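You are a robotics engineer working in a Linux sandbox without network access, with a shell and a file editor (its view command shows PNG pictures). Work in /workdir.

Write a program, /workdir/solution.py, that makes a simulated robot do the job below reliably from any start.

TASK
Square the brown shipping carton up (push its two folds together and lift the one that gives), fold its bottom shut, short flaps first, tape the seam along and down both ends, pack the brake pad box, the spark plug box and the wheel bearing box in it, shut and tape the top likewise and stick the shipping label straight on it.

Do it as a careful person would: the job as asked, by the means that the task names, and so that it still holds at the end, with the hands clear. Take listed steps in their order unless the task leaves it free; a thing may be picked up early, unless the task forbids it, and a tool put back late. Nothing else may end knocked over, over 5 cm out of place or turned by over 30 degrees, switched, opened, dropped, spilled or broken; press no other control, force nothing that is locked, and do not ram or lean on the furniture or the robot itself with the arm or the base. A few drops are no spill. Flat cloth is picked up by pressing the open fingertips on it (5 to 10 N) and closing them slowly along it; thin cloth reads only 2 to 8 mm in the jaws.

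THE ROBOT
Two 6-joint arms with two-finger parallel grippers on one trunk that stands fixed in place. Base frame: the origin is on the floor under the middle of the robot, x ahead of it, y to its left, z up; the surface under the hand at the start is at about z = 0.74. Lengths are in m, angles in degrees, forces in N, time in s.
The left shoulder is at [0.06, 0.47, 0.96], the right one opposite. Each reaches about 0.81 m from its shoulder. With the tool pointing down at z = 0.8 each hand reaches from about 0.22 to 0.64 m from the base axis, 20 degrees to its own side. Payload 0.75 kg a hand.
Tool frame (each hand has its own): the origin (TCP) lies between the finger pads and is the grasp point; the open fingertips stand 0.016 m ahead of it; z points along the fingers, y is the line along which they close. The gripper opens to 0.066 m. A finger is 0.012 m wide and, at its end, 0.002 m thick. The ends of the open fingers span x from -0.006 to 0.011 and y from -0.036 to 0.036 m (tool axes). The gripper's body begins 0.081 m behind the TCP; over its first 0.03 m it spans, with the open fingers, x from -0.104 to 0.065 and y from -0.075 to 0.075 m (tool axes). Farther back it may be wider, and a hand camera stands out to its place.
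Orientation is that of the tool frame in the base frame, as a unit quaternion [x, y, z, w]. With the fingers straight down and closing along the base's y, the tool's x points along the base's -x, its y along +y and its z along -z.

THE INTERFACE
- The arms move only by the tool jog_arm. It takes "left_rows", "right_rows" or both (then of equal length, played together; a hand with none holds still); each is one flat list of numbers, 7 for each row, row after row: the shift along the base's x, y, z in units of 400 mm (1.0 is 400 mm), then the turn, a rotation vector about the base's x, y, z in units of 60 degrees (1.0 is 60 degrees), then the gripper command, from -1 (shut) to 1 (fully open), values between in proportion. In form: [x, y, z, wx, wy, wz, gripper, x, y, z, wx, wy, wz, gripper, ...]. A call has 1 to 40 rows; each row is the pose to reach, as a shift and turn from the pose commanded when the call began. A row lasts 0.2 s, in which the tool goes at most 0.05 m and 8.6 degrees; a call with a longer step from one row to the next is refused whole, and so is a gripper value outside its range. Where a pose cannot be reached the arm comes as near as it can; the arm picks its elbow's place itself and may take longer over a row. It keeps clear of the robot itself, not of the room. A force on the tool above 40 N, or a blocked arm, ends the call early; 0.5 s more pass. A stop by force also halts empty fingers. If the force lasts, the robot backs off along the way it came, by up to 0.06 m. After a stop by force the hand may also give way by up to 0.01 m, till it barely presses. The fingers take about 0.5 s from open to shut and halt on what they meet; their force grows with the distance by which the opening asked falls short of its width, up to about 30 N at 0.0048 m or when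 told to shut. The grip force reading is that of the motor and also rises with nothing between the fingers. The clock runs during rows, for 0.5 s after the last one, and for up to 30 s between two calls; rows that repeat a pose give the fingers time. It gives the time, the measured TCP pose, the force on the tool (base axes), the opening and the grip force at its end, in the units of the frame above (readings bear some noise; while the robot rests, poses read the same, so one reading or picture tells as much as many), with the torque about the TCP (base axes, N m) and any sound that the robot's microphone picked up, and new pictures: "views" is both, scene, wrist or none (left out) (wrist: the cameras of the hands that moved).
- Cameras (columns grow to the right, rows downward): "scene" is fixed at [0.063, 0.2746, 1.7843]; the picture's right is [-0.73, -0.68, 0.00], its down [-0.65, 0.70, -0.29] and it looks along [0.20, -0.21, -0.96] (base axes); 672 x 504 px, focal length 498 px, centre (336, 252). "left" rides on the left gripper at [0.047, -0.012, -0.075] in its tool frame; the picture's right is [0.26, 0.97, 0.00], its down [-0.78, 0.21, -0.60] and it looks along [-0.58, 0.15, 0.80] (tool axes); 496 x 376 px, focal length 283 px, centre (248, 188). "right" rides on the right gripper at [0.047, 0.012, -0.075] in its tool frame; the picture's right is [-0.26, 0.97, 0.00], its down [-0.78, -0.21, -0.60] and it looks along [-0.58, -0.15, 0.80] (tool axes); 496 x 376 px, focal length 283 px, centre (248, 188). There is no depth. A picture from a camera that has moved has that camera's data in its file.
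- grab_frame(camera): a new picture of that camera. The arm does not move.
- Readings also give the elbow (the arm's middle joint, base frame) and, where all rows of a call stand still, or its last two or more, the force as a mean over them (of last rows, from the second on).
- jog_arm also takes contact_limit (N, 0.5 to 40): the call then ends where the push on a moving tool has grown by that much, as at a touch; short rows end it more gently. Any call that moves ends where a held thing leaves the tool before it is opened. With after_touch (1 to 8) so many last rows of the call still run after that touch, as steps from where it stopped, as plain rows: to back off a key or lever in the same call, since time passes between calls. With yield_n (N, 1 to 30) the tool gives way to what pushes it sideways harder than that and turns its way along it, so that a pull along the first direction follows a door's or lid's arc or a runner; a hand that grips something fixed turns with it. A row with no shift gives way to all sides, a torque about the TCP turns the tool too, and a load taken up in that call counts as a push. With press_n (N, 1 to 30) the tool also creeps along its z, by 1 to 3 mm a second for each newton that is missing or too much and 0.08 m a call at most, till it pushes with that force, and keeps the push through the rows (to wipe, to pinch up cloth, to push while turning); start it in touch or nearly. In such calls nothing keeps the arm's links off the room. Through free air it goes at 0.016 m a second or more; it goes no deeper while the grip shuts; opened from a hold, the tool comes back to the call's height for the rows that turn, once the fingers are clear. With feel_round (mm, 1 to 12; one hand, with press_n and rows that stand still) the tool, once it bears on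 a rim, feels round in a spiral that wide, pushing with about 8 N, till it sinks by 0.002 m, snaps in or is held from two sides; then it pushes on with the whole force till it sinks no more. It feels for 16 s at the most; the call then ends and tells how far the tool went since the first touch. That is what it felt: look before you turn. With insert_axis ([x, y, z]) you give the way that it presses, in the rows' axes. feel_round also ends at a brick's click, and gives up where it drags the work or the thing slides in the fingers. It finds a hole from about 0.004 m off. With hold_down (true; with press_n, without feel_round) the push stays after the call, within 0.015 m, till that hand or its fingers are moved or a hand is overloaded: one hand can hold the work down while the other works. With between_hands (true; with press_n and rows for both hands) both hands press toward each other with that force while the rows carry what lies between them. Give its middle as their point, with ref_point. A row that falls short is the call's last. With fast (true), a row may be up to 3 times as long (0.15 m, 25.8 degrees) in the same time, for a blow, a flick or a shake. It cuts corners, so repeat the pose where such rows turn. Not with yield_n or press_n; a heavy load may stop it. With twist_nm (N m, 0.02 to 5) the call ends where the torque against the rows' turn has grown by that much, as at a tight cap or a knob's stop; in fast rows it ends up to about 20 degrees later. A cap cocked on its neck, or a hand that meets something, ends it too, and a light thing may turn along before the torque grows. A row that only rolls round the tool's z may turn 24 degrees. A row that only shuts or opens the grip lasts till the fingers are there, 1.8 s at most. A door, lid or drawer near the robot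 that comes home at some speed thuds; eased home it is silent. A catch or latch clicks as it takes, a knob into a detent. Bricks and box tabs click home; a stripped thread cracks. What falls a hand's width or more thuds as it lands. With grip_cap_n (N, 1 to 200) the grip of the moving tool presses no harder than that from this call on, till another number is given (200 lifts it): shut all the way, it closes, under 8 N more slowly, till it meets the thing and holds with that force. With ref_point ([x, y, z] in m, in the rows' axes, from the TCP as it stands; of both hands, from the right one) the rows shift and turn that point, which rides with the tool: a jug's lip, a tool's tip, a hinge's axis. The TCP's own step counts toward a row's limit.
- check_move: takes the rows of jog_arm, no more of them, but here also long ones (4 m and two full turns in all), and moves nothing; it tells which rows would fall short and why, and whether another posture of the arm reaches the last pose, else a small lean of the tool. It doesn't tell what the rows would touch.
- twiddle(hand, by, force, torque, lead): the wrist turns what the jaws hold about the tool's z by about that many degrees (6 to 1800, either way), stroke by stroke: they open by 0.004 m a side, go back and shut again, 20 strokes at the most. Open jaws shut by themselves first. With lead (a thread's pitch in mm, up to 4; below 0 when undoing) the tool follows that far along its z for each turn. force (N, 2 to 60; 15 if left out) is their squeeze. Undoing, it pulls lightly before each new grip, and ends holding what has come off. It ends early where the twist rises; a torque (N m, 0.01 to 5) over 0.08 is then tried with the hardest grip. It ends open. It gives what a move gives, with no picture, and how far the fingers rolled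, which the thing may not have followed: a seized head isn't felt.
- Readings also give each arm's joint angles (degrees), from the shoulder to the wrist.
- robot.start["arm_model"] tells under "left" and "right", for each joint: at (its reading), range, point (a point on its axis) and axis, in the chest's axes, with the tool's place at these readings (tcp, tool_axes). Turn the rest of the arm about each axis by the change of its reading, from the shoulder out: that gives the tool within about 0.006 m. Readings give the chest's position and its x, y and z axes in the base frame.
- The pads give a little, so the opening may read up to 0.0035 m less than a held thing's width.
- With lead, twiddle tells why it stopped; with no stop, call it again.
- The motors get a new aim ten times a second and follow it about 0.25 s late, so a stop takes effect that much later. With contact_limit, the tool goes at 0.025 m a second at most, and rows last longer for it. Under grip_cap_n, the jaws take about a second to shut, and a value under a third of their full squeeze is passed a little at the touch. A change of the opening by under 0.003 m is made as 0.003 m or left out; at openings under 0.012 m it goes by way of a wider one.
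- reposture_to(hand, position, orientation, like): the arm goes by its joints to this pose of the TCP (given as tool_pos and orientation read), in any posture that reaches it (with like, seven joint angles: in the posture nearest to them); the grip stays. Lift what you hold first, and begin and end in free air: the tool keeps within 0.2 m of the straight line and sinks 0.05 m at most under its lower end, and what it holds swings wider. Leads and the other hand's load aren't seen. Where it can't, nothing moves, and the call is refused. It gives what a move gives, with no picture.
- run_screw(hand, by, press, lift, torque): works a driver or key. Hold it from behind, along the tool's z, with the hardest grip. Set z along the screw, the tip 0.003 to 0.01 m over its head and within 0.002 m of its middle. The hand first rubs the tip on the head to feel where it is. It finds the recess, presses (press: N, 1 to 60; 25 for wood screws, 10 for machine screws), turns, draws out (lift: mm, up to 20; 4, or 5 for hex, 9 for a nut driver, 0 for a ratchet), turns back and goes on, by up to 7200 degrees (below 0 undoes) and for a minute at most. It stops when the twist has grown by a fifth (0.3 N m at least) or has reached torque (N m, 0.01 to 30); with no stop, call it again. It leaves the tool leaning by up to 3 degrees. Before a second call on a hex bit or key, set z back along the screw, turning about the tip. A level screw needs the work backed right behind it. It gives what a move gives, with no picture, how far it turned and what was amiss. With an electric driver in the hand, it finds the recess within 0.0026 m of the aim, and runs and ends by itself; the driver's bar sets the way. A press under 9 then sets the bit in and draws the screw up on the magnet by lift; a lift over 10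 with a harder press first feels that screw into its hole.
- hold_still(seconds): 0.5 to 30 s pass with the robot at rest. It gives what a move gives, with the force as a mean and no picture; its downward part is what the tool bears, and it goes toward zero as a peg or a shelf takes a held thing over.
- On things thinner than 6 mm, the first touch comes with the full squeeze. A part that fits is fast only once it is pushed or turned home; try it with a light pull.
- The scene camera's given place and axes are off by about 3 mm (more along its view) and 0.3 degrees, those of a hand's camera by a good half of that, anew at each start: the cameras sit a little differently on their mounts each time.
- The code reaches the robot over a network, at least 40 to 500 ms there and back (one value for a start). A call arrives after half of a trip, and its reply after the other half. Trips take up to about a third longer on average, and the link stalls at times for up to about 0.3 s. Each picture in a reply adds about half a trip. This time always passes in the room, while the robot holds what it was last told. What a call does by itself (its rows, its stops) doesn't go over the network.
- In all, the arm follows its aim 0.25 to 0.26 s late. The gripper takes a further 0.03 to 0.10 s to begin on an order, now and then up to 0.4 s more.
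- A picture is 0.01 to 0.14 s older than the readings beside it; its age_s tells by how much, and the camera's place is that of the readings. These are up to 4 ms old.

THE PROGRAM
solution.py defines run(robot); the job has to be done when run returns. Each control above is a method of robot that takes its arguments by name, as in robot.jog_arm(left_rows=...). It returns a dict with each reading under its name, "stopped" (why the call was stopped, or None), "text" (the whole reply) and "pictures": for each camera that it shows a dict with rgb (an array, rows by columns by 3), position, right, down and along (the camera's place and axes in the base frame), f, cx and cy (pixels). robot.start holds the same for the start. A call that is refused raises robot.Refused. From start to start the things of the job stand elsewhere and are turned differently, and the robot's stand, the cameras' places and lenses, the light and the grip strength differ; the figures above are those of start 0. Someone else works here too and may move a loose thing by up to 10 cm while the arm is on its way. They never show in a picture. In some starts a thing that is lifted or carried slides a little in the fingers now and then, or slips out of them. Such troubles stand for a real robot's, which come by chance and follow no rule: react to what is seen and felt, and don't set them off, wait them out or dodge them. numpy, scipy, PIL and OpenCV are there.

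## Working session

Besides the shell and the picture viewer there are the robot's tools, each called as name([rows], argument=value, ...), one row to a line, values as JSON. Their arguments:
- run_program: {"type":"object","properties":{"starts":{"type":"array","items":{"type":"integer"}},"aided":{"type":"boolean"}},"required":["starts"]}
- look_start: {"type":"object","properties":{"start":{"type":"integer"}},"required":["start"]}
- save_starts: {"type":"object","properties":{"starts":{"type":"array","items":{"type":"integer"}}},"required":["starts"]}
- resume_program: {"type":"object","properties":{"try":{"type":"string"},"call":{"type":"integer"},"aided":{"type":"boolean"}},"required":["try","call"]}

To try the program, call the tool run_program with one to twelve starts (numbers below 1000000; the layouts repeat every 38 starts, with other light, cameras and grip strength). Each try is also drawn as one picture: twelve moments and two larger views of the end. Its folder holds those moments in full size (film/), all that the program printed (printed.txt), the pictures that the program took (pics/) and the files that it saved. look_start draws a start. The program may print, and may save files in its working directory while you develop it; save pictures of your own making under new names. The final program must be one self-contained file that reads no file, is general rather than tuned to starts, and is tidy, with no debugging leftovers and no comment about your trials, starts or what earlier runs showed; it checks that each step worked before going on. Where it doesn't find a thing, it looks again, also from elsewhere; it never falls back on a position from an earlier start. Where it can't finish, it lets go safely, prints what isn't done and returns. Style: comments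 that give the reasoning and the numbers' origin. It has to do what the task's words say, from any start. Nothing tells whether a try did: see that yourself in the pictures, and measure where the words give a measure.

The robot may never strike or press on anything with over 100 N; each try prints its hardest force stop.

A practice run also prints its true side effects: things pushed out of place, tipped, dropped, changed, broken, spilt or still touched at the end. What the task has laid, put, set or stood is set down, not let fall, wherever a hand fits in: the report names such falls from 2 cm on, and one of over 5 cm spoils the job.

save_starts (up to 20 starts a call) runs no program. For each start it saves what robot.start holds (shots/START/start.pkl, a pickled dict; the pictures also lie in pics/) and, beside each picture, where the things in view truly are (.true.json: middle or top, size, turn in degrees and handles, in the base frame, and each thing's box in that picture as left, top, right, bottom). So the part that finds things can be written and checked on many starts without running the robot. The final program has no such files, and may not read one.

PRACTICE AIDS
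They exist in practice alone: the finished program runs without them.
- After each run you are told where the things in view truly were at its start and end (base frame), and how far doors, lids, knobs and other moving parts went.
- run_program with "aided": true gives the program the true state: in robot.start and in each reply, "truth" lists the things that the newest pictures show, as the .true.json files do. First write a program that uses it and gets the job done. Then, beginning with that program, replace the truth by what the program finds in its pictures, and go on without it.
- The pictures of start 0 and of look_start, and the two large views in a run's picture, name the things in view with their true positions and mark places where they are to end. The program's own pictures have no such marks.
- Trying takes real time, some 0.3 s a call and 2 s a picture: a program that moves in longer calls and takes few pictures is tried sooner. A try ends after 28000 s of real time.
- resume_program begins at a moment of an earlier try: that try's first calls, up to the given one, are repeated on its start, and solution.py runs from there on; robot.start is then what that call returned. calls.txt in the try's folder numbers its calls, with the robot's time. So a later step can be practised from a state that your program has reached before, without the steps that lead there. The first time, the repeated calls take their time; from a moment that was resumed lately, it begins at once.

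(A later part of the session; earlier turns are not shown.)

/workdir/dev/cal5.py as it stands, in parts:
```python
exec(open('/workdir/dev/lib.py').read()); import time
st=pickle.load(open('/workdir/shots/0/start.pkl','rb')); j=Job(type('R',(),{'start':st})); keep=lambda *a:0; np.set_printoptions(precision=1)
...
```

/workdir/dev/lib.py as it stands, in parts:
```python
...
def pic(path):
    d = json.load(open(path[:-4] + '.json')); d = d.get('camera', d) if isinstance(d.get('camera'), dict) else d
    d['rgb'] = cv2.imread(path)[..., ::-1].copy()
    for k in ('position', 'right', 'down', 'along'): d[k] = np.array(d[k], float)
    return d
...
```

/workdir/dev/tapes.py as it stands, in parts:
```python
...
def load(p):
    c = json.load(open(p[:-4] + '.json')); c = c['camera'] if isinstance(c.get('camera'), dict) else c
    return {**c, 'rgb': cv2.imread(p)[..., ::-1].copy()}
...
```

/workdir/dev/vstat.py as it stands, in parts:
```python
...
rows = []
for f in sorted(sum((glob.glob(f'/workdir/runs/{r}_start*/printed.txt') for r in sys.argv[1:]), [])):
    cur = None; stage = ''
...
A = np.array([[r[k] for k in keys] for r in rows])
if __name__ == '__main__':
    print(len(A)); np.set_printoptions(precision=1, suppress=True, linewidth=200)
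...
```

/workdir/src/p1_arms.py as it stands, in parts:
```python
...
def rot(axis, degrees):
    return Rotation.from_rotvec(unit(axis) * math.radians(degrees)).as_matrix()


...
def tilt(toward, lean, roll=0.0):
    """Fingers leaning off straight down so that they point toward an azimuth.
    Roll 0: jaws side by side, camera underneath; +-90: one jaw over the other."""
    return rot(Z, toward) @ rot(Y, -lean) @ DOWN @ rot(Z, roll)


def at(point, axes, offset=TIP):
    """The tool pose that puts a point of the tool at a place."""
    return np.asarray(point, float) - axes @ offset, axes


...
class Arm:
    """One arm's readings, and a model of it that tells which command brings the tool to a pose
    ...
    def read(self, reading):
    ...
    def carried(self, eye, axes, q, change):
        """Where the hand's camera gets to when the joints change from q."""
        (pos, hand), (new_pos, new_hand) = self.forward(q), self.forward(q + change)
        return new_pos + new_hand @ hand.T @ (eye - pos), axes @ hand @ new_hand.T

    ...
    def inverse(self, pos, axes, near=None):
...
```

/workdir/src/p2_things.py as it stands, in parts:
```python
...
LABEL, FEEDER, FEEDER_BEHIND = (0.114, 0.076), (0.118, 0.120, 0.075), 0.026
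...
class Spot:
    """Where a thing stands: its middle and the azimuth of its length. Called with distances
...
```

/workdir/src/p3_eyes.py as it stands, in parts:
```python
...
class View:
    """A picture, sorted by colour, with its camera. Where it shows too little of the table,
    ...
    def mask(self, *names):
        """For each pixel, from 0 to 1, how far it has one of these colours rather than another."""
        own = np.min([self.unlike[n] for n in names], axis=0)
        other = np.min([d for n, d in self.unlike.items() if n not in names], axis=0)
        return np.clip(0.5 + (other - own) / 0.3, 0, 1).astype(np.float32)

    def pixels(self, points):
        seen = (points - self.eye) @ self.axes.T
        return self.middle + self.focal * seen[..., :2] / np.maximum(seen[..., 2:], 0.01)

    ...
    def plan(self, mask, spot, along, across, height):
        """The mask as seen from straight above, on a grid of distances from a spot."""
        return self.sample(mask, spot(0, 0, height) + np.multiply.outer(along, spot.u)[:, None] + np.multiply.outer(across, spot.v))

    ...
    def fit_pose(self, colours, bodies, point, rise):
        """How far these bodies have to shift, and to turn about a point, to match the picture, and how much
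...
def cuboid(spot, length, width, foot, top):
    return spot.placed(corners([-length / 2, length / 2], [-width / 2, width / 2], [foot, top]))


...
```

View /tmp/m.png

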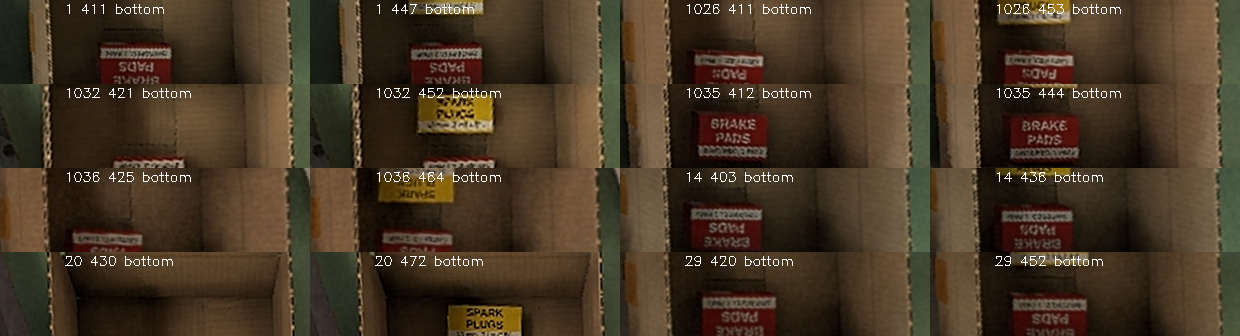

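```bash
cd /workdir; for s in 1 20; do echo "## $s"; grep -B12 'the tape has torn' runs/115_start$s/printed.txt | cut -c1-170; done; echo; grep -A40 '===== stick' runs/115_start14/printed.txt | cut -c1-200
```

```text
## 1
close -3 -1 0 -0.1 0.89
bared 0
-- sight | rol 123 -2 39 | F 1 1 -7 | TRUE 116 33 44 psi -0 hv -5 t99 box 5 1 w21.8  o 0 0 0
seam [-0. -1. -0.] [-0.1 -0.   0.5] [0.16 0.48] 0.3
swing 4 -4 -20 0.65
-- sight | rol 124 -20 38 | F 0 -1 -2 | TRUE 117 -1 41 psi -0 hv -20 t95 box 5 1 w21.8  o 0 0 0
seam [-0. -1. -0.] [-0.1 -0.   0.5] [0.16 0.47] 0.3
swing 5 -1 15 0.76
-- 154 -47 0 | rol 154 -5 -48 | F 4 5 -3 | TRUE 147 -2 -45 psi -0 hv -0 t90  w21.8  o 0 0 0
-- 136 -47 0 -3 | rol 139 -6 -56 | F 12 10 -3 | TRUE 140 -2 -55 psi 2 hv -0 t89  w21.8  o -1 0 0
-- 136 -45 0 -5 | rol 128 -3 -56 | F 4 0 -8 | TRUE 137 2 -57 psi 5 hv 4 t89  w22.9 r o -1 0 1
-- 131 30 3 | rol 129 -5 20 | F 6 8 -3 | TRUE 122 -3 20 psi 2 hv 1 t89  w21.8 srr o -1 1 0
Trying to tape the top: the tape has torn.
## 20
-- sight | rol 124 1 41 | F 4 4 -5 | TRUE 112 33 36 psi -0 hv -3 t99 box 6 -7 w21.8  o 0 0 0
seam [3. 7. 1.] [ 0.3 -0.4 -1.4] [0.14 0.5 ] 1.2
swing 10 7 -3 0.56
-- sight | rol 126 -6 49 | F -3 -3 -5 | TRUE 115 -11 40 psi -0 hv -1 t88 box 6 -7 w21.8  o 0 0 0
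seam [3. 7. 1.] [ 0.3 -0.4 -1.4] [0.13 0.49] 1.2
swing -2 -0 -0 0.83
-- sight | rol 125 -4 50 | F 4 6 -4 | TRUE 112 0 43 psi -1 hv -3 t91 box 6 -7 w21.8  o 0 0 0
seam [3. 7. 1.] [ 0.3 -0.4 -1.4] [0.13 0.49] 1.2
swing -0 -4 -2 0.76
-- 154 -47 0 | rol 154 -3 -37 | F 1 0 -2 | TRUE 141 2 -47 psi -0 hv -3 t91  w21.8  o 0 0 0
-- 136 -47 0 -3 | rol 141 -6 -45 | F 9 5 -6 | TRUE 138 -2 -56 psi 3 hv -3 t91  w21.8 r o 0 -1 0
-- 131 30 3 | rol 130 -5 30 | F 7 10 -2 | TRUE 119 -1 19 psi 2 hv -1 t90  w21.8 srr o -1 0 0
Trying to tape the top: the tape has torn.

===== stick the label on 1235.3
SEE carton (0.3575,-0.0077,-17.6) 0.95  corner 91.7 true None {}
SEE label (0.4956,0.3512,0.4) 0.97 err 3 -4 0 
close -21 -1 11 0.8 0.73
-- lifted   l lag [0 0 1] F [ 1  0 -4] at [0.461 0.35  0.975] q [-40  -1 133  92  50 -28]  r lag [0 0 0] F [-2  1 -4] at [ 0.221 -0.582  1.042] q [-35 -31 119   0  92   0]
  t 1258.1 ang 87.8 None yaw None tilt None {'back top': 90, 'front top': 90, 'left top': 94, 'right top': 93} [('shipp', [0.493, 0.355, 0.815], -90.0, 0), ('label', [0.519, 0.355, 0.777], -90.0, 0)]
-- hover   l lag [0 0 0] F [0 0 3] at [0.354 0.037 0.942] q [-77  28  97  76  66 -22]  r lag [0 0 0] F [-2  2 -3] at [ 0.221 -0.582  1.042] q [-35 -31 119   0  92   0]
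  t 1263.2 ang 87.8 None yaw None tilt None {'back top': 90, 'front top': 90, 'left top': 94, 'right top': 93} [('shipp', [0.493, 0.355, 0.815], -90.0, 0)]
-- dab   l lag [1 0 0] F [1 0 2] at [0.339 0.042 0.896] q [-79  32 100  78  66 -30]  r lag [-1  2  0] F [ 1  1 13] at [0.409 0.018 0.847] q [ 49  48  56  18  66 -59]
  t 1277.5 ang 87.8 None yaw None tilt None {'back top': 90, 'front top': 90, 'right top': 93} [('shipp', [0.493, 0.355, 0.815], -90.0, 0)]
-- wiped   l lag [ 1 -1  4] F [ 1 -1 -4] at [0.32  0.049 0.876] q [-70  21 103  42  42 -81]  r lag [-1  2 -4] F [-3 -5 22] at [ 0.379 -0.077  0.851] q [  35   29  100   57   49 -105]
  t 1299.7 ang 87.8 None yaw None tilt None {'back top': 90, 'front top': 90, 'left top': 94, 'right top': 93} [('shipp', [0.493, 0.355, 0.815], -90.0, 0)]
-- wiped   l lag [1 0 4] F [ 0  1 -4] at [0.32  0.048 0.876] q [-70  21 103  42  42 -81]  r lag [-1  2 -4] F [-4 -4 23] at [ 0.379 -0.077  0.851] q [  35   29  100   57   49 -105]
  t 1306.7 ang 87.8 None yaw None tilt None {'back top': 90, 'front top': 90, 'left top': 94, 'right top': 93} [('shipp', [0.493, 0.355, 0.815], -90.0, 0)]
SEE carton (0.3574,-0.0072,-17.5) 0.96  corner 91.6 true None {}
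-- end   l lag [0 0 0] F [-2 -2 -4] at [0.22  0.58  1.044] q [ 34 -31 119   0  92  -1]  r lag [0 0 0] F [-2  2 -3] at [ 0.22  -0.58   1.044] q [-35 -31 119   0  93   0]
  t 1318.6 ang None None yaw None tilt None {} [('shipp', [0.493, 0.355, 0.815], -90.0, 0)]
label [ 0. 42.  0.] -0.1 0.0
Trying to stick the label on: the label does not lie on the carton.
-- trouble   l lag [0 0 0] F [-2 -2 -4] at [0.22  0.58  1.044] q [ 34 -31 119   0  92  -1]  r lag [0 0 0] F [-2  2 -3] at [ 0.22  -0.58   1.044] q [-35 -31 119   0  93   0]
  t 1318.6 ang None None yaw None tilt None {} [('shipp', [0.493, 0.355, 0.815], -90.0, 0)]
SEE carton (0.3576,-0.0071,-17.5) 0.94  corner 91.6 true None {}
SEE label (0.4956,0.3512,0.4) 0.97 err 3 -4 0 
close -20 -1 11 1.0 0.74
-- lifted   l lag [ 0 -1  0] F [-1  0 -2] at [0.463 0.351 0.976] q [-40  -1 132  91  50 -27]  r lag [0 0 0] F [-1  3 -3] at [ 0.22  -0.58   1.045] q [-35 -31 119   0  93   0]
  t 1339.9 ang 87.7 None yaw None tilt None {'back top': 90, 'front top': 90, 'left top': 94, 'right top': 93} [('shipp', [0.493, 0.355, 0.815], -90.0, 0), ('label', [0.519, 0.355, 0.777], -90.0, 0)]
-- hover   l lag [0 0 0] F [-1 -2  2] at [0.353 0.038 0.943] q [-77  27  97  76  66 -21]  r lag [0 0 0] F [-2  2 -3] at [ 0.22  -0.58   1.045] q [-35 -31 119   0  93   0]
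  t 1345.0 ang 87.7 None yaw None tilt None {'back top': 90, 'front top': 90, 'left top': 94, 'right top': 93} [('shipp', [0.493, 0.355, 0.815], -90.0, 0)]
-- dab   l lag [-1  0  1] F [ 0 -2  1] at [0.34  0.042 0.895] q [-79  32 100  79  66 -30]  r lag [0 2 0] F [-4 -6 12] at [0.408 0.019 0.847] q [ 49  48  55  18  66 -59]
  t 1359.2 ang 87.8 None yaw None tilt None {'back top': 90, 'front top': 90, 'right top': 93} [('shipp', [0.493, 0.355, 0.815], -90.0, 0)]
-- wiped   l lag [ 0 -1  4] F [ 0  1 -4] at [0.321 0.05  0.875] q [-69  20 104  43  41 -81]  r lag [ 0  1 -4] F [-4 -4 21] at [ 0.378 -0.075  0.851] q [  36   29  100   57   49 -105]
  t 1381.4 ang 87.7 None yaw None tilt None {'back top': 90, 'front top': 90, 'left top': 94, 'right top': 93} [('shipp', [0.493, 0.355, 0.815], -90.0, 0)]
-- wiped   l lag [2 1 4] F [ 1  0 -4] at [0.319 0.048 0.875] q [-70  21 103  42  42 -81]  r lag [ 0  1 -4] F [-4 -5 21] at [ 0.378 -0.075  0.851] q [  36   29  100   57   49 -105]
  t 1388.4 ang 87.7 None yaw None tilt None {'back top': 90, 'front top': 90, 'left top': 94, 'right top': 93} [('shipp', [0.493, 0.355, 0.815], -90.0, 0)]
SEE carton (0.3575,-0.0068,-17.4) 0.96  corner 91.7 true None {}
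-- end   l lag [0 0 0] F [-2 -2 -4] at [0.219 0.58  1.045] q [ 35 -31 119   0  93   0]  r lag [0 0 0] F [-1  1 -3] at [ 0.22  -0.58   1.045] q [-34 -31 119   0  93   0]
  t 1400.1 ang None None yaw None tilt None {} [('shipp', [0.493, 0.355, 0.815], -90.0, 0)]
label [ 0. 42.  0.] -0.1 0.0
Trying to stick the label on: the label does not lie on the carton.
-- trouble   l lag [0 0 0] F [-2 -2 -4] at [0.219 0.58  1.045] q [ 35 -31 119   0  93   0]  r lag [0 0 0] F [-1  1 -3] at [ 0.22  -0.58   1.045] q [-34 -31 119   0  93   0]
  t 1400.1 ang None None yaw None tilt None {} [('shipp', [0.493, 0.355, 0.815], -90.0, 0)]
```

```bash
cd /workdir && for f in runs/{106,108,115}_start*/printed.txt; do echo "$(echo $f | cut -d/ -f2 | sed s/_start/:/) $(sed -n '/===== stick/,$p' $f | grep -E '^close|^SEE label|^label' | sed -E 's/SEE label \([^)]*\) [0-9.]+ //' | tr '\n' '|')"; done; grep -n "def fit_pose" -A32 src/p3_eyes.py; grep -n "LABEL\|FEEDER" src/p2_things.py
```

```text
106:1 err 1 -3 -0 |close -9 5 2 0.3 0.66|label [-3. 38.  0.] 0.4 1.0|
106:10 err -10 3 0 |close -8 1 0 1.1 0.93|label [-3. 41.  0.] -0.9 1.0|
106:20 
106:29 err 3 -7 0 |close -11 -1 6 0.8 0.85|label [ 2. 43.  0.] -1.5 1.0|
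106:30 err -6 -1 0 |close -6 -4 1 0.5 0.94|label [-3. 44.  0.] 0.5 1.0|
106:31 err 0 -3 0 |close -9 3 0 0.5 0.76|label [-1. 40.  0.] 0.2 1.0|
106:32 err -0 -1 0 |close -11 -2 3 0.8 0.90|label [ 4. 46.  0.] -1.3 1.0|
106:33 err -6 7 0 |close -11 -1 6 1.4 0.92|label [-5. 45.  0.] -1.5 1.0|
106:34 err 4 2 0 |close -13 9 3 2.0 0.91|label [-2. 43.  0.] -1.6 1.0|
106:35 err 11 -4 -0 |close -12 5 7 1.8 0.60|label [ 1. 43.  0.] -1.3 1.0|
106:36 err 4 1 0 |close -10 -1 5 -0.6 0.94|label [-3. 37.  0.] -0.5 1.0|
106:37 err -0 -5 0 |close -2 -4 6 0.6 0.89|label [ 5. 46.  0.] -1.0 1.0|
108:1 
108:1026 err -1 3 -0 |close -14 -0 2 1.7 0.92|label [-1. 46.  0.] -2.0 1.0|
108:1032 err 6 5 -1 |close -13 5 4 0.9 0.93|label [-1. 41.  0.] -1.5 1.0|
108:1036 err -6 6 -0 |close -10 2 1 1.2 0.66|label [-3. 42.  0.] -1.2 1.0|
108:1038 err 2 -4 -0 |close -13 1 3 1.0 0.90|label [ 0. 45.  0.] -1.1 1.0|
108:1039 err -1 -0 1 |close -11 -0 3 1.1 0.91|label [-2. 46.  0.] -0.5 1.0|
108:1040 err -1 -3 -0 |close -9 1 3 0.2 0.92|label [-2. 42.  0.] 0.9 1.0|
108:1041 err 5 -3 1 |close -7 1 3 -0.2 0.92|label [ 2. 39.  0.] 0.1 1.0|
108:26 err 6 1 0 |close -14 2 5 1.2 0.90|label [ 2. 44.  0.] -2.0 1.0|
108:29 err 3 -7 -0 |close -10 -2 7 0.8 0.81|label [ 1. 46.  0.] -2.1 1.0|
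115:1 err 1 -3 -0 |close -9 5 2 0.2 0.67|label [-4. 39.  0.] 1.3 1.0|
115:1026 err -2 2 -0 |close -14 0 3 1.6 0.92|label [-2. 42.  0.] -1.3 1.0|
115:1032 err 6 4 -1 |close -12 5 4 0.9 0.93|label [-2. 40.  0.] -2.7 1.0|
115:1035 err 4 4 -0 |close -15 8 4 2.3 0.92|label [-4. 41.  0.] -2.3 1.0|
115:1036 err -7 7 0 |close -10 2 1 1.0 0.65|label [-3. 44.  0.] -1.1 1.0|
115:14 err 3 -4 0 |close -21 -1 11 0.8 0.73|label [ 0. 42.  0.] -0.1 0.0|err 3 -4 0 |close -20 -1 11 1.0 0.74|label [ 0. 42.  0.] -0.1 0.0|err 3 -4 0 |close -12 0 8 1.0 0.83|label [ 5. 44.  0.] -0.8 1.0|
115:20 err 3 4 -1 |close -11 -1 1 1.7 0.94|label [-9. 48.  0.] -0.9 1.0|
115:29 err 3 -7 0 |close -10 -1 7 0.6 0.86|label [ 2. 45.  0.] -0.4 1.0|
187:    def fit_pose(self, colours, bodies, point, rise):
188-        """How far these bodies have to shift, and to turn about a point, to match the picture, and how much
189-        of their outline fits. Their height may be off by about rise."""
190-        def moved(x, y, z, turn):
191-            return [point + [x, y, z] + (body - point) @ rot(Z, turn).T for body in bodies]
192-
193-        mask, best = self.mask(*colours), (None, -1)
194-        for first in [np.zeros(3)] + [0.022 * heading(a) for a in range(0, 360, 60)]:
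195-            best = max(best, self.fit(mask, moved, (*first, 0), (0.03, 0.03, rise, 8), 0.02), key=lambda fit: fit[1])
196-            if best[1] > 0.78:
197-                break
198-        (x, y, z, turn), share = best
199-        print('close %.0f %.0f %.0f %.1f %.2f' % (1000 * x, 1000 * y, 1000 * z, turn, share)); keep(self, moved(x, y, z, turn))  # DEBUG
200-        return np.array([x, y, z]), turn, share * (math.hypot(x, y) < 0.05)
201-
202-
203-def lookup(image, pixels):
204-    return ndimage.map_coordinates(image, np.moveaxis(pixels[..., ::-1], -1, 0), order=1)
205-
206-
207-def nearest_edges(mask, pixels, normals, window):
208-    """Where the mask falls most steeply along each normal, within so many pixels, and by how much."""
209-    offsets = np.arange(-window - 2, window + 2.1, 0.25)
210-    profile = lookup(mask, pixels[:, None] + offsets[:, None] * normals[:, None])
211-    step = ndimage.correlate1d(profile, np.r_[np.linspace(0, 1, 8), 0, np.linspace(-1, 0, 8)] / 4, axis=1)[:, 8:-8]
212-    found = offsets[8:-8][(step - 0.25 * np.abs(offsets[8:-8]) / window).argmax(axis=1)]
213-    return pixels + found[:, None] * normals, step.max(axis=1)
214-
215-
216-def oblong(length, width, margin, along=0.0, across=0.0):
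217-    def shape(x, y):
218-        beyond = np.maximum(np.abs(x - along) - length / 2, np.abs(y - across) - width / 2)
219-        return 2 * (beyond < 0) - 1 * (beyond < margin)
14:LABEL, FEEDER, FEEDER_BEHIND = (0.114, 0.076), (0.118, 0.120, 0.075), 0.026
100:        return [Block(spot, *LABEL, TABLE + FEEDER[2]), Block(spot.moved(FEEDER_BEHIND), *FEEDER[:2], TABLE + FEEDER[2])]
```

```bash
cd /workdir && ls runs/115_start14 | head -5; ls runs/115_start14 | tail -12; ls runs/115_start14/pics | tail -70 | grep left; grep -n "def keep" -A14 src/dbg_eyes.py src/dbg.py | head -40
```

```text
calls.txt
data.pkl
film
film.png
fit01.jpg
fit53.jpg
fit54.jpg
fit55.jpg
fit56.jpg
fit57.jpg
fit58.jpg
fit59.jpg
fit60.jpg
pics
printed.txt
solution.py
truths.pkl
645_left.json
645_left.png
678_left.json
678_left.png
712_left.json
712_left.png
src/dbg_eyes.py:22:def keep(view, bodies):
src/dbg_eyes.py-23-    im = cv2.resize(view.rgb[..., ::-1], None, fx=2, fy=2, interpolation=cv2.INTER_CUBIC); P = np.vstack(bodies); a, b, t, n = view.outline(bodies)
src/dbg_eyes.py-24-    for p in view.pixels(P[a] + t * (P[b] - P[a])): cv2.circle(im, (int(2 * p[0] + 1), int(2 * p[1] + 1)), 1, (255, 255, 0), -1)
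src/dbg_eyes.py-25-    if im.shape[1] > 1000:
src/dbg_eyes.py-26-        c = np.clip(np.int32(2 * view.pixels(P.mean(0))), [248, 188], [im.shape[1] - 248, im.shape[0] - 188]); im = im[c[1] - 188:c[1] + 188, c[0] - 248:c[0] + 248]
src/dbg_eyes.py-27-    else: im = cv2.resize(im, None, fx=0.5, fy=0.5, interpolation=cv2.INTER_AREA)
src/dbg_eyes.py-28-    KEPT[0] += 1; cv2.imwrite('fit%02d.jpg' % KEPT[0], im)
src/dbg_eyes.py-29-def _report(self, name, spot, share, corner_=None):
src/dbg_eyes.py-30-    T = short_names(self.rig.last); t = None; more = ''
src/dbg_eyes.py-31-    if name == 'carton':
src/dbg_eyes.py-32-        yaw = next((T[k]['yaw'] for k in ('C', 'inside') if k in T), None)
src/dbg_eyes.py-33-        for p, q in (('left wall', 'right wall'), ('C', 'back wall')):
src/dbg_eyes.py-34-            if p in T and q in T and yaw is not None: t = Spot((np.array(T[p]['centre']) + T[q]['centre']) / 2, yaw); break
src/dbg_eyes.py-35-        more = 'corner %.1f true %s' % (corner_, corner(T)) + ' ' + str({k: round(v['now']) for k, v in sorted(T.items()) if k.endswith(('top', 'bot')) and abs(v['now']) > 2})
src/dbg_eyes.py-36-    elif name == 'lying':
```

```bash
cd /workdir && python - <<'E'
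import cv2, numpy as np
ims=[cv2.imread(f'runs/115_start14/fit{n}.jpg') for n in (53,59)]
cv2.imwrite('/tmp/m.png', cv2.resize(np.hstack(ims),None,fx=1.4,fy=1.4,interpolation=cv2.INTER_CUBIC))
E
grep -n "def mask" -A22 src/p3_eyes.py; grep -n "def fit" -A36 src/p3_eyes.py | head -50; cat dev/lib.py
```

```text
38:    def mask(self, *names):
39-        """For each pixel, from 0 to 1, how far it has one of these colours rather than another."""
40-        own = np.min([self.unlike[n] for n in names], axis=0)
41-        other = np.min([d for n, d in self.unlike.items() if n not in names], axis=0)
42-        return np.clip(0.5 + (other - own) / 0.3, 0, 1).astype(np.float32)
43-
44-    def pixels(self, points):
45-        seen = (points - self.eye) @ self.axes.T
46-        return self.middle + self.focal * seen[..., :2] / np.maximum(seen[..., 2:], 0.01)
47-
48-    def sample(self, mask, points):
49-        return lookup(mask, self.pixels(points))
50-
51-    def plan(self, mask, spot, along, across, height):
52-        """The mask as seen from straight above, on a grid of distances from a spot."""
53-        return self.sample(mask, spot(0, 0, height) + np.multiply.outer(along, spot.u)[:, None] + np.multiply.outer(across, spot.v))
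54-
55-    def search(self, parts, turns):
56-        """The spot at which a thing matches best, and how well, from 0 to 1. Each part is a mask,
57-        the height at which it lies, and a function that tells whether a place is on it or in the
58-        margin round it (1 and -1)."""
59-        step, origin = 0.005, Spot((0, 0), 0)
60-        xs, ys = np.arange(0.1, 0.85, step), np.arange(-0.7, 0.7, step)
110:    def fit(self, mask, bodies, guess, spread, reach):
111-        """Shift the figures of bodies(*figures) till the outline lies on the mask's edges. Spread is
112-        how far each figure may be off; reach, in m, how far edges are sought at first. Gives the
113-        figures and the share of the outline that was found where it should be."""
114-        figures, change = np.array(guess, float), np.zeros(len(guess))
115-        scale = self.focal / np.linalg.norm(np.vstack(bodies(*figures)).mean(axis=0) - self.eye)
116-        for window in np.geomspace(max(reach * scale, 3), 2.5, 6):
117-            a, b, share, normals = self.outline(bodies(*figures))
118-            if len(a) < 10:
119-                return figures, 0.0
120-
121-            def places(figures):
122-                points = np.vstack(bodies(*figures))
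123-                return self.pixels(points[a] + share * (points[b] - points[a]))
124-
125-            edges, strength = nearest_edges(mask, places(figures), normals, window)
126-
127-            def misses(change):
128-                return np.r_[((places(guess + change * spread) - edges) * normals).sum(axis=1)[strength > 0.4], change]
129-
130-            change = optimize.least_squares(misses, change, loss='cauchy', f_scale=window / 3, max_nfev=8).x
131-            figures = guess + change * spread
132-        return figures, np.sum(np.abs(misses(change)[:-len(change)]) < 2.2) / len(a)
133-
134-    def best_lines(self, images, lines, reach, play=0):
135-        """The lines along which these images are greatest, up to reach pixels beside those between
136-        pairs of points. They shift together, give or take play. Gives for each its pair of points,
137-        a pixel on it, its normal, and the image's mean there."""
138-        seen, offsets = self.pixels(np.array(lines)), np.arange(-reach, reach + 1.0)[:, None]
139-        sideways = offsets * unit((seen[:, 1] - seen[:, 0]).sum(axis=0)[::-1] * [1, -1])
140-        scores = [np.mean([lookup(image, (start + sideways)[:, None] * (1 - f) + (end + sideways) * f) for f in np.linspace(0, 1, 50)], axis=0)
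141-                  for image, (start, end) in zip(images, seen)]
142-        together = sum(ndimage.maximum_filter(score, 2 * play + 1) for score in scores)
143-        near = ndimage.maximum_filter(together == together.max(), 2 * play + 1)
144-        found = []
145-        for ends, (start, end), score in zip(lines, seen, scores):
146-            i, j = np.unravel_index(np.where(near, score, -1).argmax(), score.shape)
--
187:    def fit_pose(self, colours, bodies, point, rise):
188-        """How far these bodies have to shift, and to turn about a point, to match the picture, and how much
189-        of their outline fits. Their height may be off by about rise."""
190-        def moved(x, y, z, turn):
191-            return [point + [x, y, z] + (body - point) @ rot(Z, turn).T for body in bodies]
192-
193-        mask, best = self.mask(*colours), (None, -1)
194-        for first in [np.zeros(3)] + [0.022 * heading(a) for a in range(0, 360, 60)]:
195-            best = max(best, self.fit(mask, moved, (*first, 0), (0.03, 0.03, rise, 8), 0.02), key=lambda fit: fit[1])
196-            if best[1] > 0.78:
197-                break
198-        (x, y, z, turn), share = best
import sys, json, glob, os, pickle
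import numpy as np, cv2
src = ''.join(open('/workdir/src/' + f).read() for f in ('p1_arms.py', 'dbg.py', 'p2_things.py', 'p3_eyes.py', 'p4_job.py', 'dbg_eyes.py'))
exec(compile(src, 'sol', 'exec'), globals())
def pic(path):
    d = json.load(open(path[:-4] + '.json')); d = d.get('camera', d) if isinstance(d.get('camera'), dict) else d
    d['rgb'] = cv2.imread(path)[..., ::-1].copy()
    for k in ('position', 'right', 'down', 'along'): d[k] = np.array(d[k], float)
    return d
os.makedirs('/tmp/w', exist_ok=True); os.chdir('/tmp/w')
```

View /tmp/m.png

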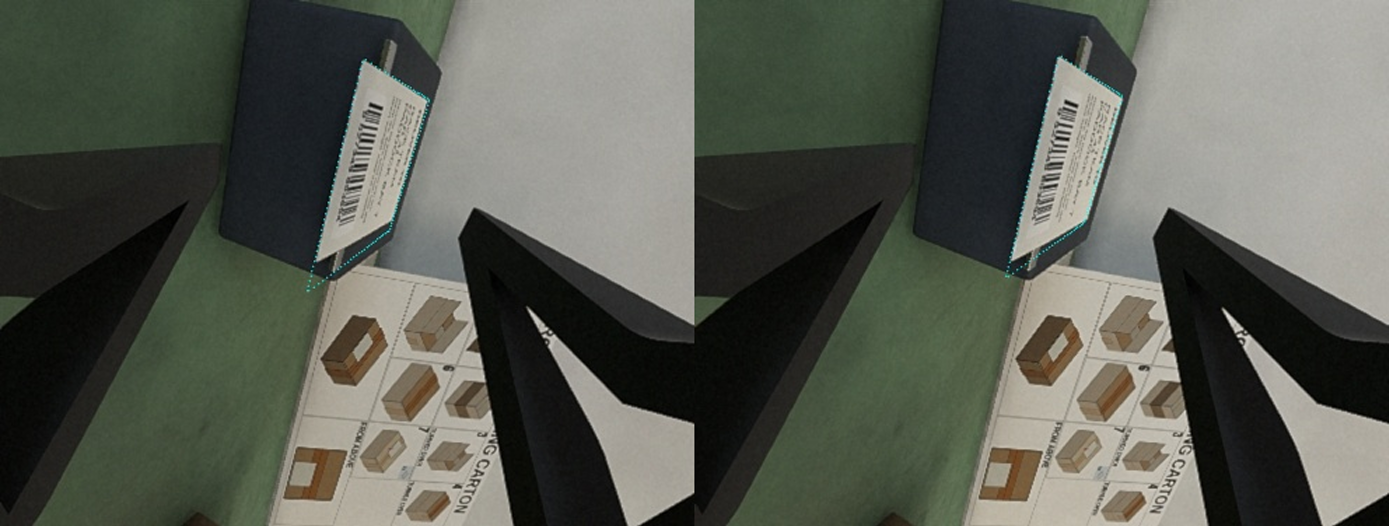

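```bash
cd /workdir && sed -n 1,37p src/p3_eyes.py && cat > dev/labfit.py <<'E'
exec(open('/workdir/dev/lib.py').read())
import re, io, contextlib
def cases():
    for d in sorted(sum((glob.glob(f'/workdir/runs/{r}_start*') for r in (105, 106, 108, 115)), [])):
        txt = open(d + '/printed.txt').read()
        if '===== stick' not in txt: continue
        e = re.findall(r'errors \[([^\]]*)\]', txt)
        err = np.array(e[-1].split(), float)[:6]
        tail = txt.split('===== stick')[1]; t0 = float(tail.split()[3])
        seen = re.findall(r'SEE label \(([^)]*)\)', tail)
        ps = [p for p in sorted(glob.glob(d + '/pics/*_left.png'))]
        ps = [p for p in ps[-4:] if abs(pic(p)['along'][2]) < 0.6 and pic(p)['position'][1] > 0.15]
        for p, s in zip(ps, seen):
            P = pic(p); x, y, yaw = map(float, s.split(',')); label = Spot((x, y), yaw)
            arm = Arm.__new__(Arm); arm.shoulder = np.array([0.06, 0.47, 0.96])
            q = arm.inverse(*at(label(-0.1, 0, 0.84), tilt(label.yaw, 65, 90) @ rot(Y, 15)), np.array([-40, -1, 133, 92, 50, -28.]))
            eye, axes = arm.carried(P['position'], np.array([P[k] for k in ('right', 'down', 'along')]), q - err, err)
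            yield d.split('/')[-1].replace('_start', ':'), View({**P, 'position': eye, 'right': axes[0], 'down': axes[1], 'along': axes[2]}), label
if __name__ == '__main__':
    C = list(cases()); pickle.dump([(n, dict(rgb=v.rgb, position=v.eye, right=v.axes[0], down=v.axes[1], along=v.axes[2], f=v.focal, cx=v.middle[0] + 0.5, cy=v.middle[1] + 0.5), (*l.centre[:2], l.yaw)) for n, v, l in C], open('/tmp/lab.pkl', 'wb'))
    tiles = []
    for n, v, label in C:
        c = np.int32(v.pixels(label(-0.02, 0, 0.815))); m = np.uint8(255 * v.mask('white'))
        im = np.hstack([cv2.getRectSubPix(np.ascontiguousarray(a), (110, 190), (float(c[0]), float(c[1]))) for a in (v.rgb[..., ::-1], cv2.cvtColor(m, cv2.COLOR_GRAY2BGR))])
        cv2.putText(im, n, (2, 10), 0, 0.35, (0, 255, 255)); tiles.append(im)
    print(len(tiles)); tiles = tiles[-24:]
    cv2.imwrite('/tmp/m.png', np.vstack([np.hstack(tiles[i:i + 6]) for i in range(0, 24, 6)]))
E
python dev/labfit.py
```

```text
# ------------------------------------------------------------------ seeing

# Colours as the logarithms of red over green, blue over green and green, less those of the green
# table. That takes out the light and each camera's cast. Read off pictures of the things.
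TONES = {'table': [(0, 0, 0), (0, 0, -0.8)], 'card': [(0.43, -0.08, -0.15), (0.42, -0.06, -0.8)], 'tape': [(0.63, -0.36, -0.3)],
         'red': [(1.15, 0.14, -0.8), (0.7, 0.2, -0.2)], 'yellow': [(0.36, -0.95, 0.3), (0.28, -0.5, 0.2)],
         'blue': [(-0.3, 0.8, -0.5), (0.0, 0.55, -0.1)], 'white': [(0.21, 0.24, 0.5)], 'dark': [(0.2, 0.28, -0.8)]}
TAPE_COLOURS = ['tape', 'yellow', 'red']       # from near by, its gloss and its shadows differ that much
BOX_COLOURS = {'brake pad box': 'red', 'spark plug box': 'yellow', 'wheel bearing box': 'blue'}


class View:
    """A picture, sorted by colour, with its camera. Where it shows too little of the table,
    some points on the card have to be given."""

    def __init__(self, picture, card=None):
        self.eye = np.array(picture['position'], float)
        self.axes = np.array([picture[k] for k in ('right', 'down', 'along')], float)
        self.focal, self.middle = picture['f'], np.array([picture['cx'], picture['cy']]) - 0.5
        logs = np.log(cv2.GaussianBlur(np.asarray(picture['rgb'], np.float32), (0, 0), 0.7) + 4)
        tone = np.dstack([logs[..., 0] - logs[..., 1], logs[..., 2] - logs[..., 1], logs[..., 1]])
        if card is None:
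            sample = tone[::4, ::4].reshape(-1, 3)
            sample = sample[sample[:, 2] > 3.6]
            green = sample[:, 0] + 0.5 * sample[:, 1] + 0.5 * np.abs(sample[:, 1] - sample[:, 0] + 0.16)
            table = np.median(sample[green < np.percentile(green, 12)], axis=0)
            for _ in range(2):
                table = np.median(sample[np.linalg.norm(sample[:, :2] - table[:2], axis=1) < 0.12], axis=0)
        else:
            table = np.median([self.sample(tone[..., k], card) for k in range(3)], axis=1) - TONES['card'][0]
        self.tone = tone - table
        self.rgb = np.asarray(picture['rgb'])  # DEBUG
        self.unlike = {name: np.min([np.linalg.norm((self.tone - t) * [1, 1, 0.25], axis=2) for t in tones], axis=0)
                       for name, tones in TONES.items()}

56
```

View /tmp/m.png

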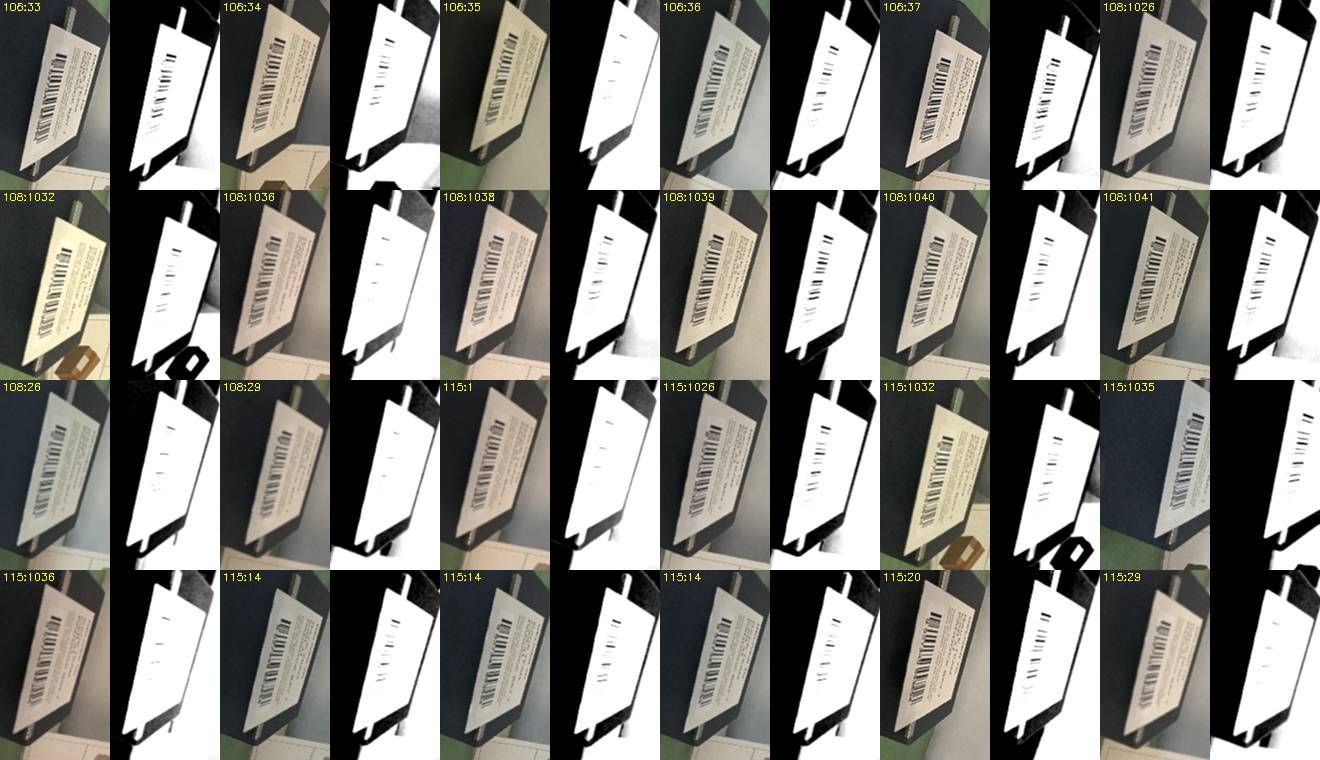

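```bash
cd /workdir && cat > /tmp/l2.py <<'E'
exec(open('/workdir/dev/lib.py').read())
import io, contextlib
keep = lambda *a: None
C = pickle.load(open('/tmp/lab.pkl', 'rb'))
def bright(lo, hi):
    def f(v, label):
        g = np.exp(v.tone[..., 2]); paper = np.percentile(v.plan(g, label, np.arange(-0.06, 0.06, 0.003), np.arange(-0.04, 0.04, 0.003), 0.815), 90)
        return View.mask(v, 'white') * np.clip((g / paper - lo) / (hi - lo), 0, 1).astype(np.float32)
    return f
np.set_printoptions(precision=2, suppress=True, linewidth=200)
for name, f in (('old', lambda v, l: View.mask(v, 'white')), ('.35-.9', bright(.35, .9)), ('.45-.85', bright(.45, .85)), ('.5-.9', bright(.5, .9))):
    R = []
    for n, P, l in C:
        v = View(P); label = Spot(l[:2], l[2]); m = f(v, label); v.mask = lambda *a: m
        with contextlib.redirect_stdout(io.StringIO()):
            s, t, sh = v.fit_pose(['white'], [cuboid(label, *LABEL, 0.815, 0.815)], label(0, 0, 0.815), 0.003)
        R.append([*(1000 * s @ label.axes), t, sh])
    R = np.array(R); print(name, 'med', np.median(R, 0), 'sd', R.std(0), 'min', R.min(0), 'max', R.max(0))
    print('   ', [(C[i][0], *np.round(R[i], 1).tolist()) for i in np.argsort(R[:, 4])[:4]])
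E
python /tmp/l2.py
```

```text
old med [-10.73   1.41   4.69   0.94   0.9 ] sd [9.77 3.28 3.24 0.68 0.15] min [-21.06 -15.49  -9.54  -2.73   0.  ] max [58.5   9.76 10.71  2.08  0.95]
    [('115:1035', 58.5, -15.5, -0.9, -2.7, 0.0), ('106:35', -8.4, 9.8, 7.1, 1.8, 0.6), ('115:1032', -14.6, -2.4, 10.5, 0.9, 0.6), ('108:1032', -15.2, -3.2, 10.0, 1.0, 0.6)]
.35-.9 med [-6.83  1.44  3.71  0.7   0.94] sd [7.1  4.59 6.02 0.66 0.14] min [-54.18 -10.27 -14.95  -2.51   0.  ] max [ 6.93 29.02 40.02  1.83  0.98]
    [('115:1035', -54.2, 29.0, 40.0, -2.5, 0.0), ('108:1032', -11.4, -3.2, 8.8, 0.7, 0.6), ('115:1032', -11.1, -2.5, 9.4, 0.7, 0.6), ('105:16', 6.9, -10.3, -14.9, 1.8, 0.8)]
.45-.85 med [-6.04  1.36  3.54  0.64  0.95] sd [9.7  3.57 3.47 0.65 0.14] min [-11.19 -15.92 -15.25  -2.55   0.  ] max [62.72  9.77  9.32  1.79  0.98]
    [('115:1035', 62.7, -15.9, -2.0, -2.6, 0.0), ('108:1032', -11.2, -3.2, 8.8, 0.7, 0.6), ('115:1032', -10.8, -2.5, 9.3, 0.6, 0.6), ('105:16', 7.7, -10.6, -15.2, 1.8, 0.8)]
.5-.9 med [-5.39  1.35  3.38  0.6   0.97] sd [9.74 3.6  3.48 0.65 0.14] min [ -9.89 -16.12 -15.54  -2.52   0.  ] max [63.83  9.8   9.06  1.85  0.98]
    [('115:1035', 63.8, -16.1, -2.3, -2.5, 0.0), ('115:1032', -9.9, -2.5, 9.1, 0.6, 0.7), ('108:1032', -9.9, -3.2, 8.3, 0.5, 0.7), ('105:16', 8.4, -10.8, -15.5, 1.8, 0.8)]
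```

```bash
cd /workdir && grep -h '^errors' runs/115_start{1035,1032}/printed.txt runs/105_start16/printed.txt; sed -i "s/R = np.array(R); print/R = np.array([r for r, c in zip(R, C) if c[0] not in ('115:1035', '105:16')]); print/; s/^    print('   ', .*$/    print('   ', np.sort(R[:, 0]).round(0)[[0,1,2,3,-4,-3,-2,-1]], np.sort(R[:, 2]).round(0)[[0,1,2,3,-4,-3,-2,-1]], np.sort(R[:, 4])[:6])/; s/('.35-.9', bright(.35, .9))/('.6-1', bright(.6, 1))/" /tmp/l2.py; python /tmp/l2.py
```

```text
errors [ 2.2 -0.7  0.5 -1.3  2.5  1.1  0.1 -0.1  0.3  1.9 -3.6 -4.3] [5. 5.] 0.71
errors [ 0.3 -0.1 -0.2  0.4  0.6  1.4 -0.1 -0.2 -0.1  2.  -2.1  4.5] [-1. -4.] 0.74
errors [-0.2 -0.4  0.9  0.7 -1.   1.2 -0.2  0.1 -0.   1.8 -0.3 -0.4] [1. 9.] 0.74
old med [-10.79   1.42   4.85   0.94   0.9 ] sd [3.27 2.31 2.62 0.49 0.1 ] min [-21.06  -4.21  -1.1   -0.75   0.6 ] max [-2.28  9.76 10.71  2.08  0.95]
    [-21. -16. -15. -15.  -7.  -6.  -6.  -2.] [-1. -0. -0.  0.  8. 10. 11. 11.] [0.6  0.62 0.63 0.65 0.65 0.66]
.6-1 med [-4.41  1.38  3.02  0.47  0.93] sd [2.65 2.32 2.45 0.53 0.07] min [-8.41 -4.3  -2.83 -0.74  0.71] max [4.22 9.74 8.59 1.7  0.98]
    [-8. -8. -8. -8. -1.  0.  1.  4.] [-3. -2. -2. -2.  5.  6.  8.  9.] [0.71 0.72 0.76 0.78 0.79 0.8 ]
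.45-.85 med [-6.05  1.43  3.57  0.64  0.96] sd [2.79 2.3  2.48 0.48 0.06] min [-11.19  -4.25  -2.28  -0.75   0.64] max [2.35 9.77 9.32 1.79 0.98]
    [-11. -11. -10. -10.  -2.  -2.  -1.   2.] [-2. -2. -1. -1.  6.  6.  9.  9.] [0.64 0.65 0.85 0.87 0.87 0.91]
.5-.9 med [-5.43  1.42  3.4   0.6   0.97] sd [2.76 2.31 2.47 0.47 0.06] min [-9.89 -4.26 -2.47 -0.77  0.65] max [2.85 9.8  9.06 1.77 0.98]
    [-10. -10. -10.  -9.  -1.  -1.  -0.   3.] [-2. -2. -2. -2.  6.  6.  8.  9.] [0.65 0.66 0.88 0.88 0.89 0.91]
```

```bash
cd /workdir && grep -n "look_closely\|fit_pose" src/*.py dev/gun_fall*.py && grep -n "^def find_label" -B2 -A12 src/p3_eyes.py; grep -n "def find_stuck_label" -B2 -A12 src/p3_eyes.py; sed -n '/===== tape the top/,/^bared/p' runs/115_start20/printed.txt | cut -c1-260; grep -B7 -A3 'Trying to turn the carton' runs/115_start20/printed.txt | cut -c1-330
```

```text
src/p3_eyes.py:187:    def fit_pose(self, colours, bodies, point, rise):
src/p4_job.py:120:    def look_closely(self, arm, colours, bodies, point, rise=0.0):
src/p4_job.py:124:        shift, turn, share = View(self.rig.look(arm.name)).fit_pose(colours, bodies, point, rise)
src/p4_job.py:492:        shift, turn = self.look_closely(hand, ['red'], gun_bodies(*gun.centre[:2], gun.yaw), grip)
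src/p4_job.py:514:        shift, turn = self.look_closely(hand, ['red'], [handle], grip)
src/p4_job.py:625:        shift, turn = self.look_closely(arm, [BOX_COLOURS[name], 'white'], [cuboid(box, length, width, TABLE, TABLE + height)], grip)
src/p4_job.py:698:        shift, turn = self.look_closely(left, ['white'], [cuboid(label, *LABEL, shelf, shelf)], label(0, 0, shelf), 0.003)
425-
426-
427:def find_label(view):
428-    """Its yaw points from the end that stands out over the feeder to the other."""
429-    top, white = TABLE + FEEDER[2], view.mask('white')
430-    spot, match = view.search([(white, top, oblong(*LABEL, 0.02)), (view.mask('dark', 'white'), top, oblong(*FEEDER[:2], 0.03, FEEDER_BEHIND))],
431-                              range(-180, 180, 8))
432-    (x, y, yaw), share = view.fit(white, lambda x, y, yaw: [cuboid(Spot((x, y), yaw), *LABEL, top, top)],
433-                                  (*spot.centre[:2], spot.yaw), (0.02, 0.02, 10), 0.012)
434-    return Spot((x, y), yaw), share * (match > 0.4)
435-
436-
437-def find_stuck_label(view, near, top):
438-    (x, y, yaw), share = view.fit(view.mask('white'), lambda x, y, yaw: [cuboid(Spot((x, y), yaw), *LABEL, top, top)],
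439-                                  (*near.centre[:2], near.yaw), (0.03, 0.03, 15), 0.03)
435-
436-
437:def find_stuck_label(view, near, top):
438-    (x, y, yaw), share = view.fit(view.mask('white'), lambda x, y, yaw: [cuboid(Spot((x, y), yaw), *LABEL, top, top)],
439-                                  (*near.centre[:2], near.yaw), (0.03, 0.03, 15), 0.03)
440-    return Spot((x, y), yaw), share
441-
442-
443-def find_thing(view, name):
444-    return find_gun(view) if name == 'gun' else find_label(view) if name == 'label' else find_box(view, name)
445-
446-
447-def find_table_edge(view):
448-    """The table's front edge runs along y."""
449-    xs = np.arange(0.1, 0.45, 0.002)
===== tape the top 1180.6
SEE carton (0.3567,-0.0014,-19.6) 1.00  corner 91.8 true None {}
gun match 0.51 1.00
SEE gun (0.4895,-0.4565,99.4) 1.00 err 48 -13 -4 
top {'table': 0.0, 'card': 0.0, 'tape': 0.0, 'red': 0.48, 'yellow': 0.0, 'blue': 0.0, 'white': 0.0, 'dark': 0.0}
close -10 -8 0 -11.4 0.51
Trying to tape the top: the hand missed the handle.
-- trouble   l lag [ 0 -1  0] F [-2 -1 -3] at [0.219 0.581 1.045] q [ 35 -31 119   0  93   0]  r lag [0 1 1] F [-6  2  2] at [ 0.503 -0.495  0.751] q [-20  44  90  40  65  48]
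  t 1211.9 ang None [0.329, -0.089, 0.792] yaw 160.0 tilt 90 {} [('brake', [0.34, -0.041, 0.762], 159.0, 0), ('spark', [0.368, 0.033, 0.759], -21.0, 0), ('wheel', [0.366, 0.031, 0.783], -113.0, 0), ('shipp', [0.525, 0.264, 0.815], -67.0, 0), ('red t', [0.441, 
SEE carton (0.3567,-0.0014,-19.6) 1.00  corner 91.8 true None {}
gun match 0.51 1.00
SEE gun (0.4893,-0.4566,99.2) 1.00 err 48 -13 -4 
top {'table': 0.0, 'card': 0.0, 'tape': 0.0, 'red': 0.46, 'yellow': 0.0, 'blue': 0.0, 'white': 0.0, 'dark': 0.0}
close -1 -5 0 -4.9 0.52
Trying to tape the top: the hand missed the handle.
-- trouble   l lag [0 0 0] F [-2 -2 -3] at [0.219 0.581 1.045] q [ 35 -31 119   0  93   0]  r lag [-1  0 -1] F [ 0  1 -4] at [ 0.511 -0.491  0.752] q [-18  47  84  37  70  47]
  t 1247.4 ang None [0.329, -0.089, 0.792] yaw 160.0 tilt 90 {} [('brake', [0.34, -0.041, 0.762], 159.0, 0), ('spark', [0.368, 0.033, 0.759], -21.0, 0), ('wheel', [0.366, 0.031, 0.783], -113.0, 0), ('shipp', [0.525, 0.264, 0.815], -67.0, 0), ('red t', [0.441, 
SEE carton (0.3567,-0.0014,-19.7) 1.00  corner 91.8 true None {}
gun match 0.51 0.36
handle match 0.38 0.12
SEE gun (0.5000,-0.3900,-140.0) 0.00 err 59 54 27 
gun match 0.79 0.96
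SEE gun (0.4478,-0.4398,16.2) 0.96 err 7 4 3 
top {'table': 0.0, 'card': 0.0, 'tape': 0.02, 'red': 0.75, 'yellow': 0.0, 'blue': 0.0, 'white': 0.0, 'dark': 0.0}
close 0 4 0 -0.0 0.89
bared 0
REMARK 842.4 ["left hand out of reach, approached as far as the arm can: row 1 (row 1: the arm can't take that pose from this posture; short by 0.008 m and 4.0 degrees)"]
REMARK 843.6 ["left hand out of reach, approached as far as the arm can: row 1 (row 1: the arm can't take that pose from this posture; short by 0.016 m and 8.0 degrees)"]
REMARK 844.6 ["left hand out of reach, approached as far as the arm can: row 1 (row 1: the arm can't take that pose from this posture; short by 0.012 m and 5.0 degrees)"]
REMARK 845.7 ["left hand out of reach, approached as far as the arm can: row 1 (row 1: the arm can't take that pose from this posture; short by 0.01 m and 5.0 degrees)"]
REMARK 846.8 ["left hand out of reach, approached as far as the arm can: row 1 (row 1: the arm can't take that pose from this posture; short by 0.01 m and 5.0 degrees)"]
REMARK 847.9 ["left hand out of reach, approached as far as the arm can: row 1 (row 1: the arm can't take that pose from this posture; short by 0.01 m and 5.0 degrees)"]
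REMARK 849.0 ["left hand out of reach, approached as far as the arm can: row 1 (row 1: the arm can't take that pose from this posture; short by 0.009 m and 5.0 degrees)"]
Trying to turn the carton over: left hand out of reach, approached as far as the arm can: row 1 (row 1: the arm can't take that pose from this posture; short by 0.009 m.
-- trouble   l lag [0 0 0] F [-2  2 -2] at [0.338 0.34  1.057] q [-24 -49 155 106  -1 -88]  r lag [ 2 -3 -1] F [ 0  1 -4] at [ 0.299 -0.445  1.049] q [ 17 -48 135 -15  59  12]
  t 849.0 ang 87.8 [0.33, -0.082, 0.792] yaw 160.0 tilt 90 {'back bot': 90, 'right bot': 90} [('brake', [0.362, 0.223, 0.755], 146.0, 0), ('spark', [0.251, 0.296, 0.752], -73.0, 0), ('wheel', [0.273, -0.246, 0.752], -63.0, 0), ('shipp', [0.525, 0.264, 0.815], -67.0, 0), ('red t', [0.441, -0.444, 0.769], 13.0, 0)]
on end [  0.337  -0.004 -19.191  -0.135   0.037] 0.8944444444444445
```

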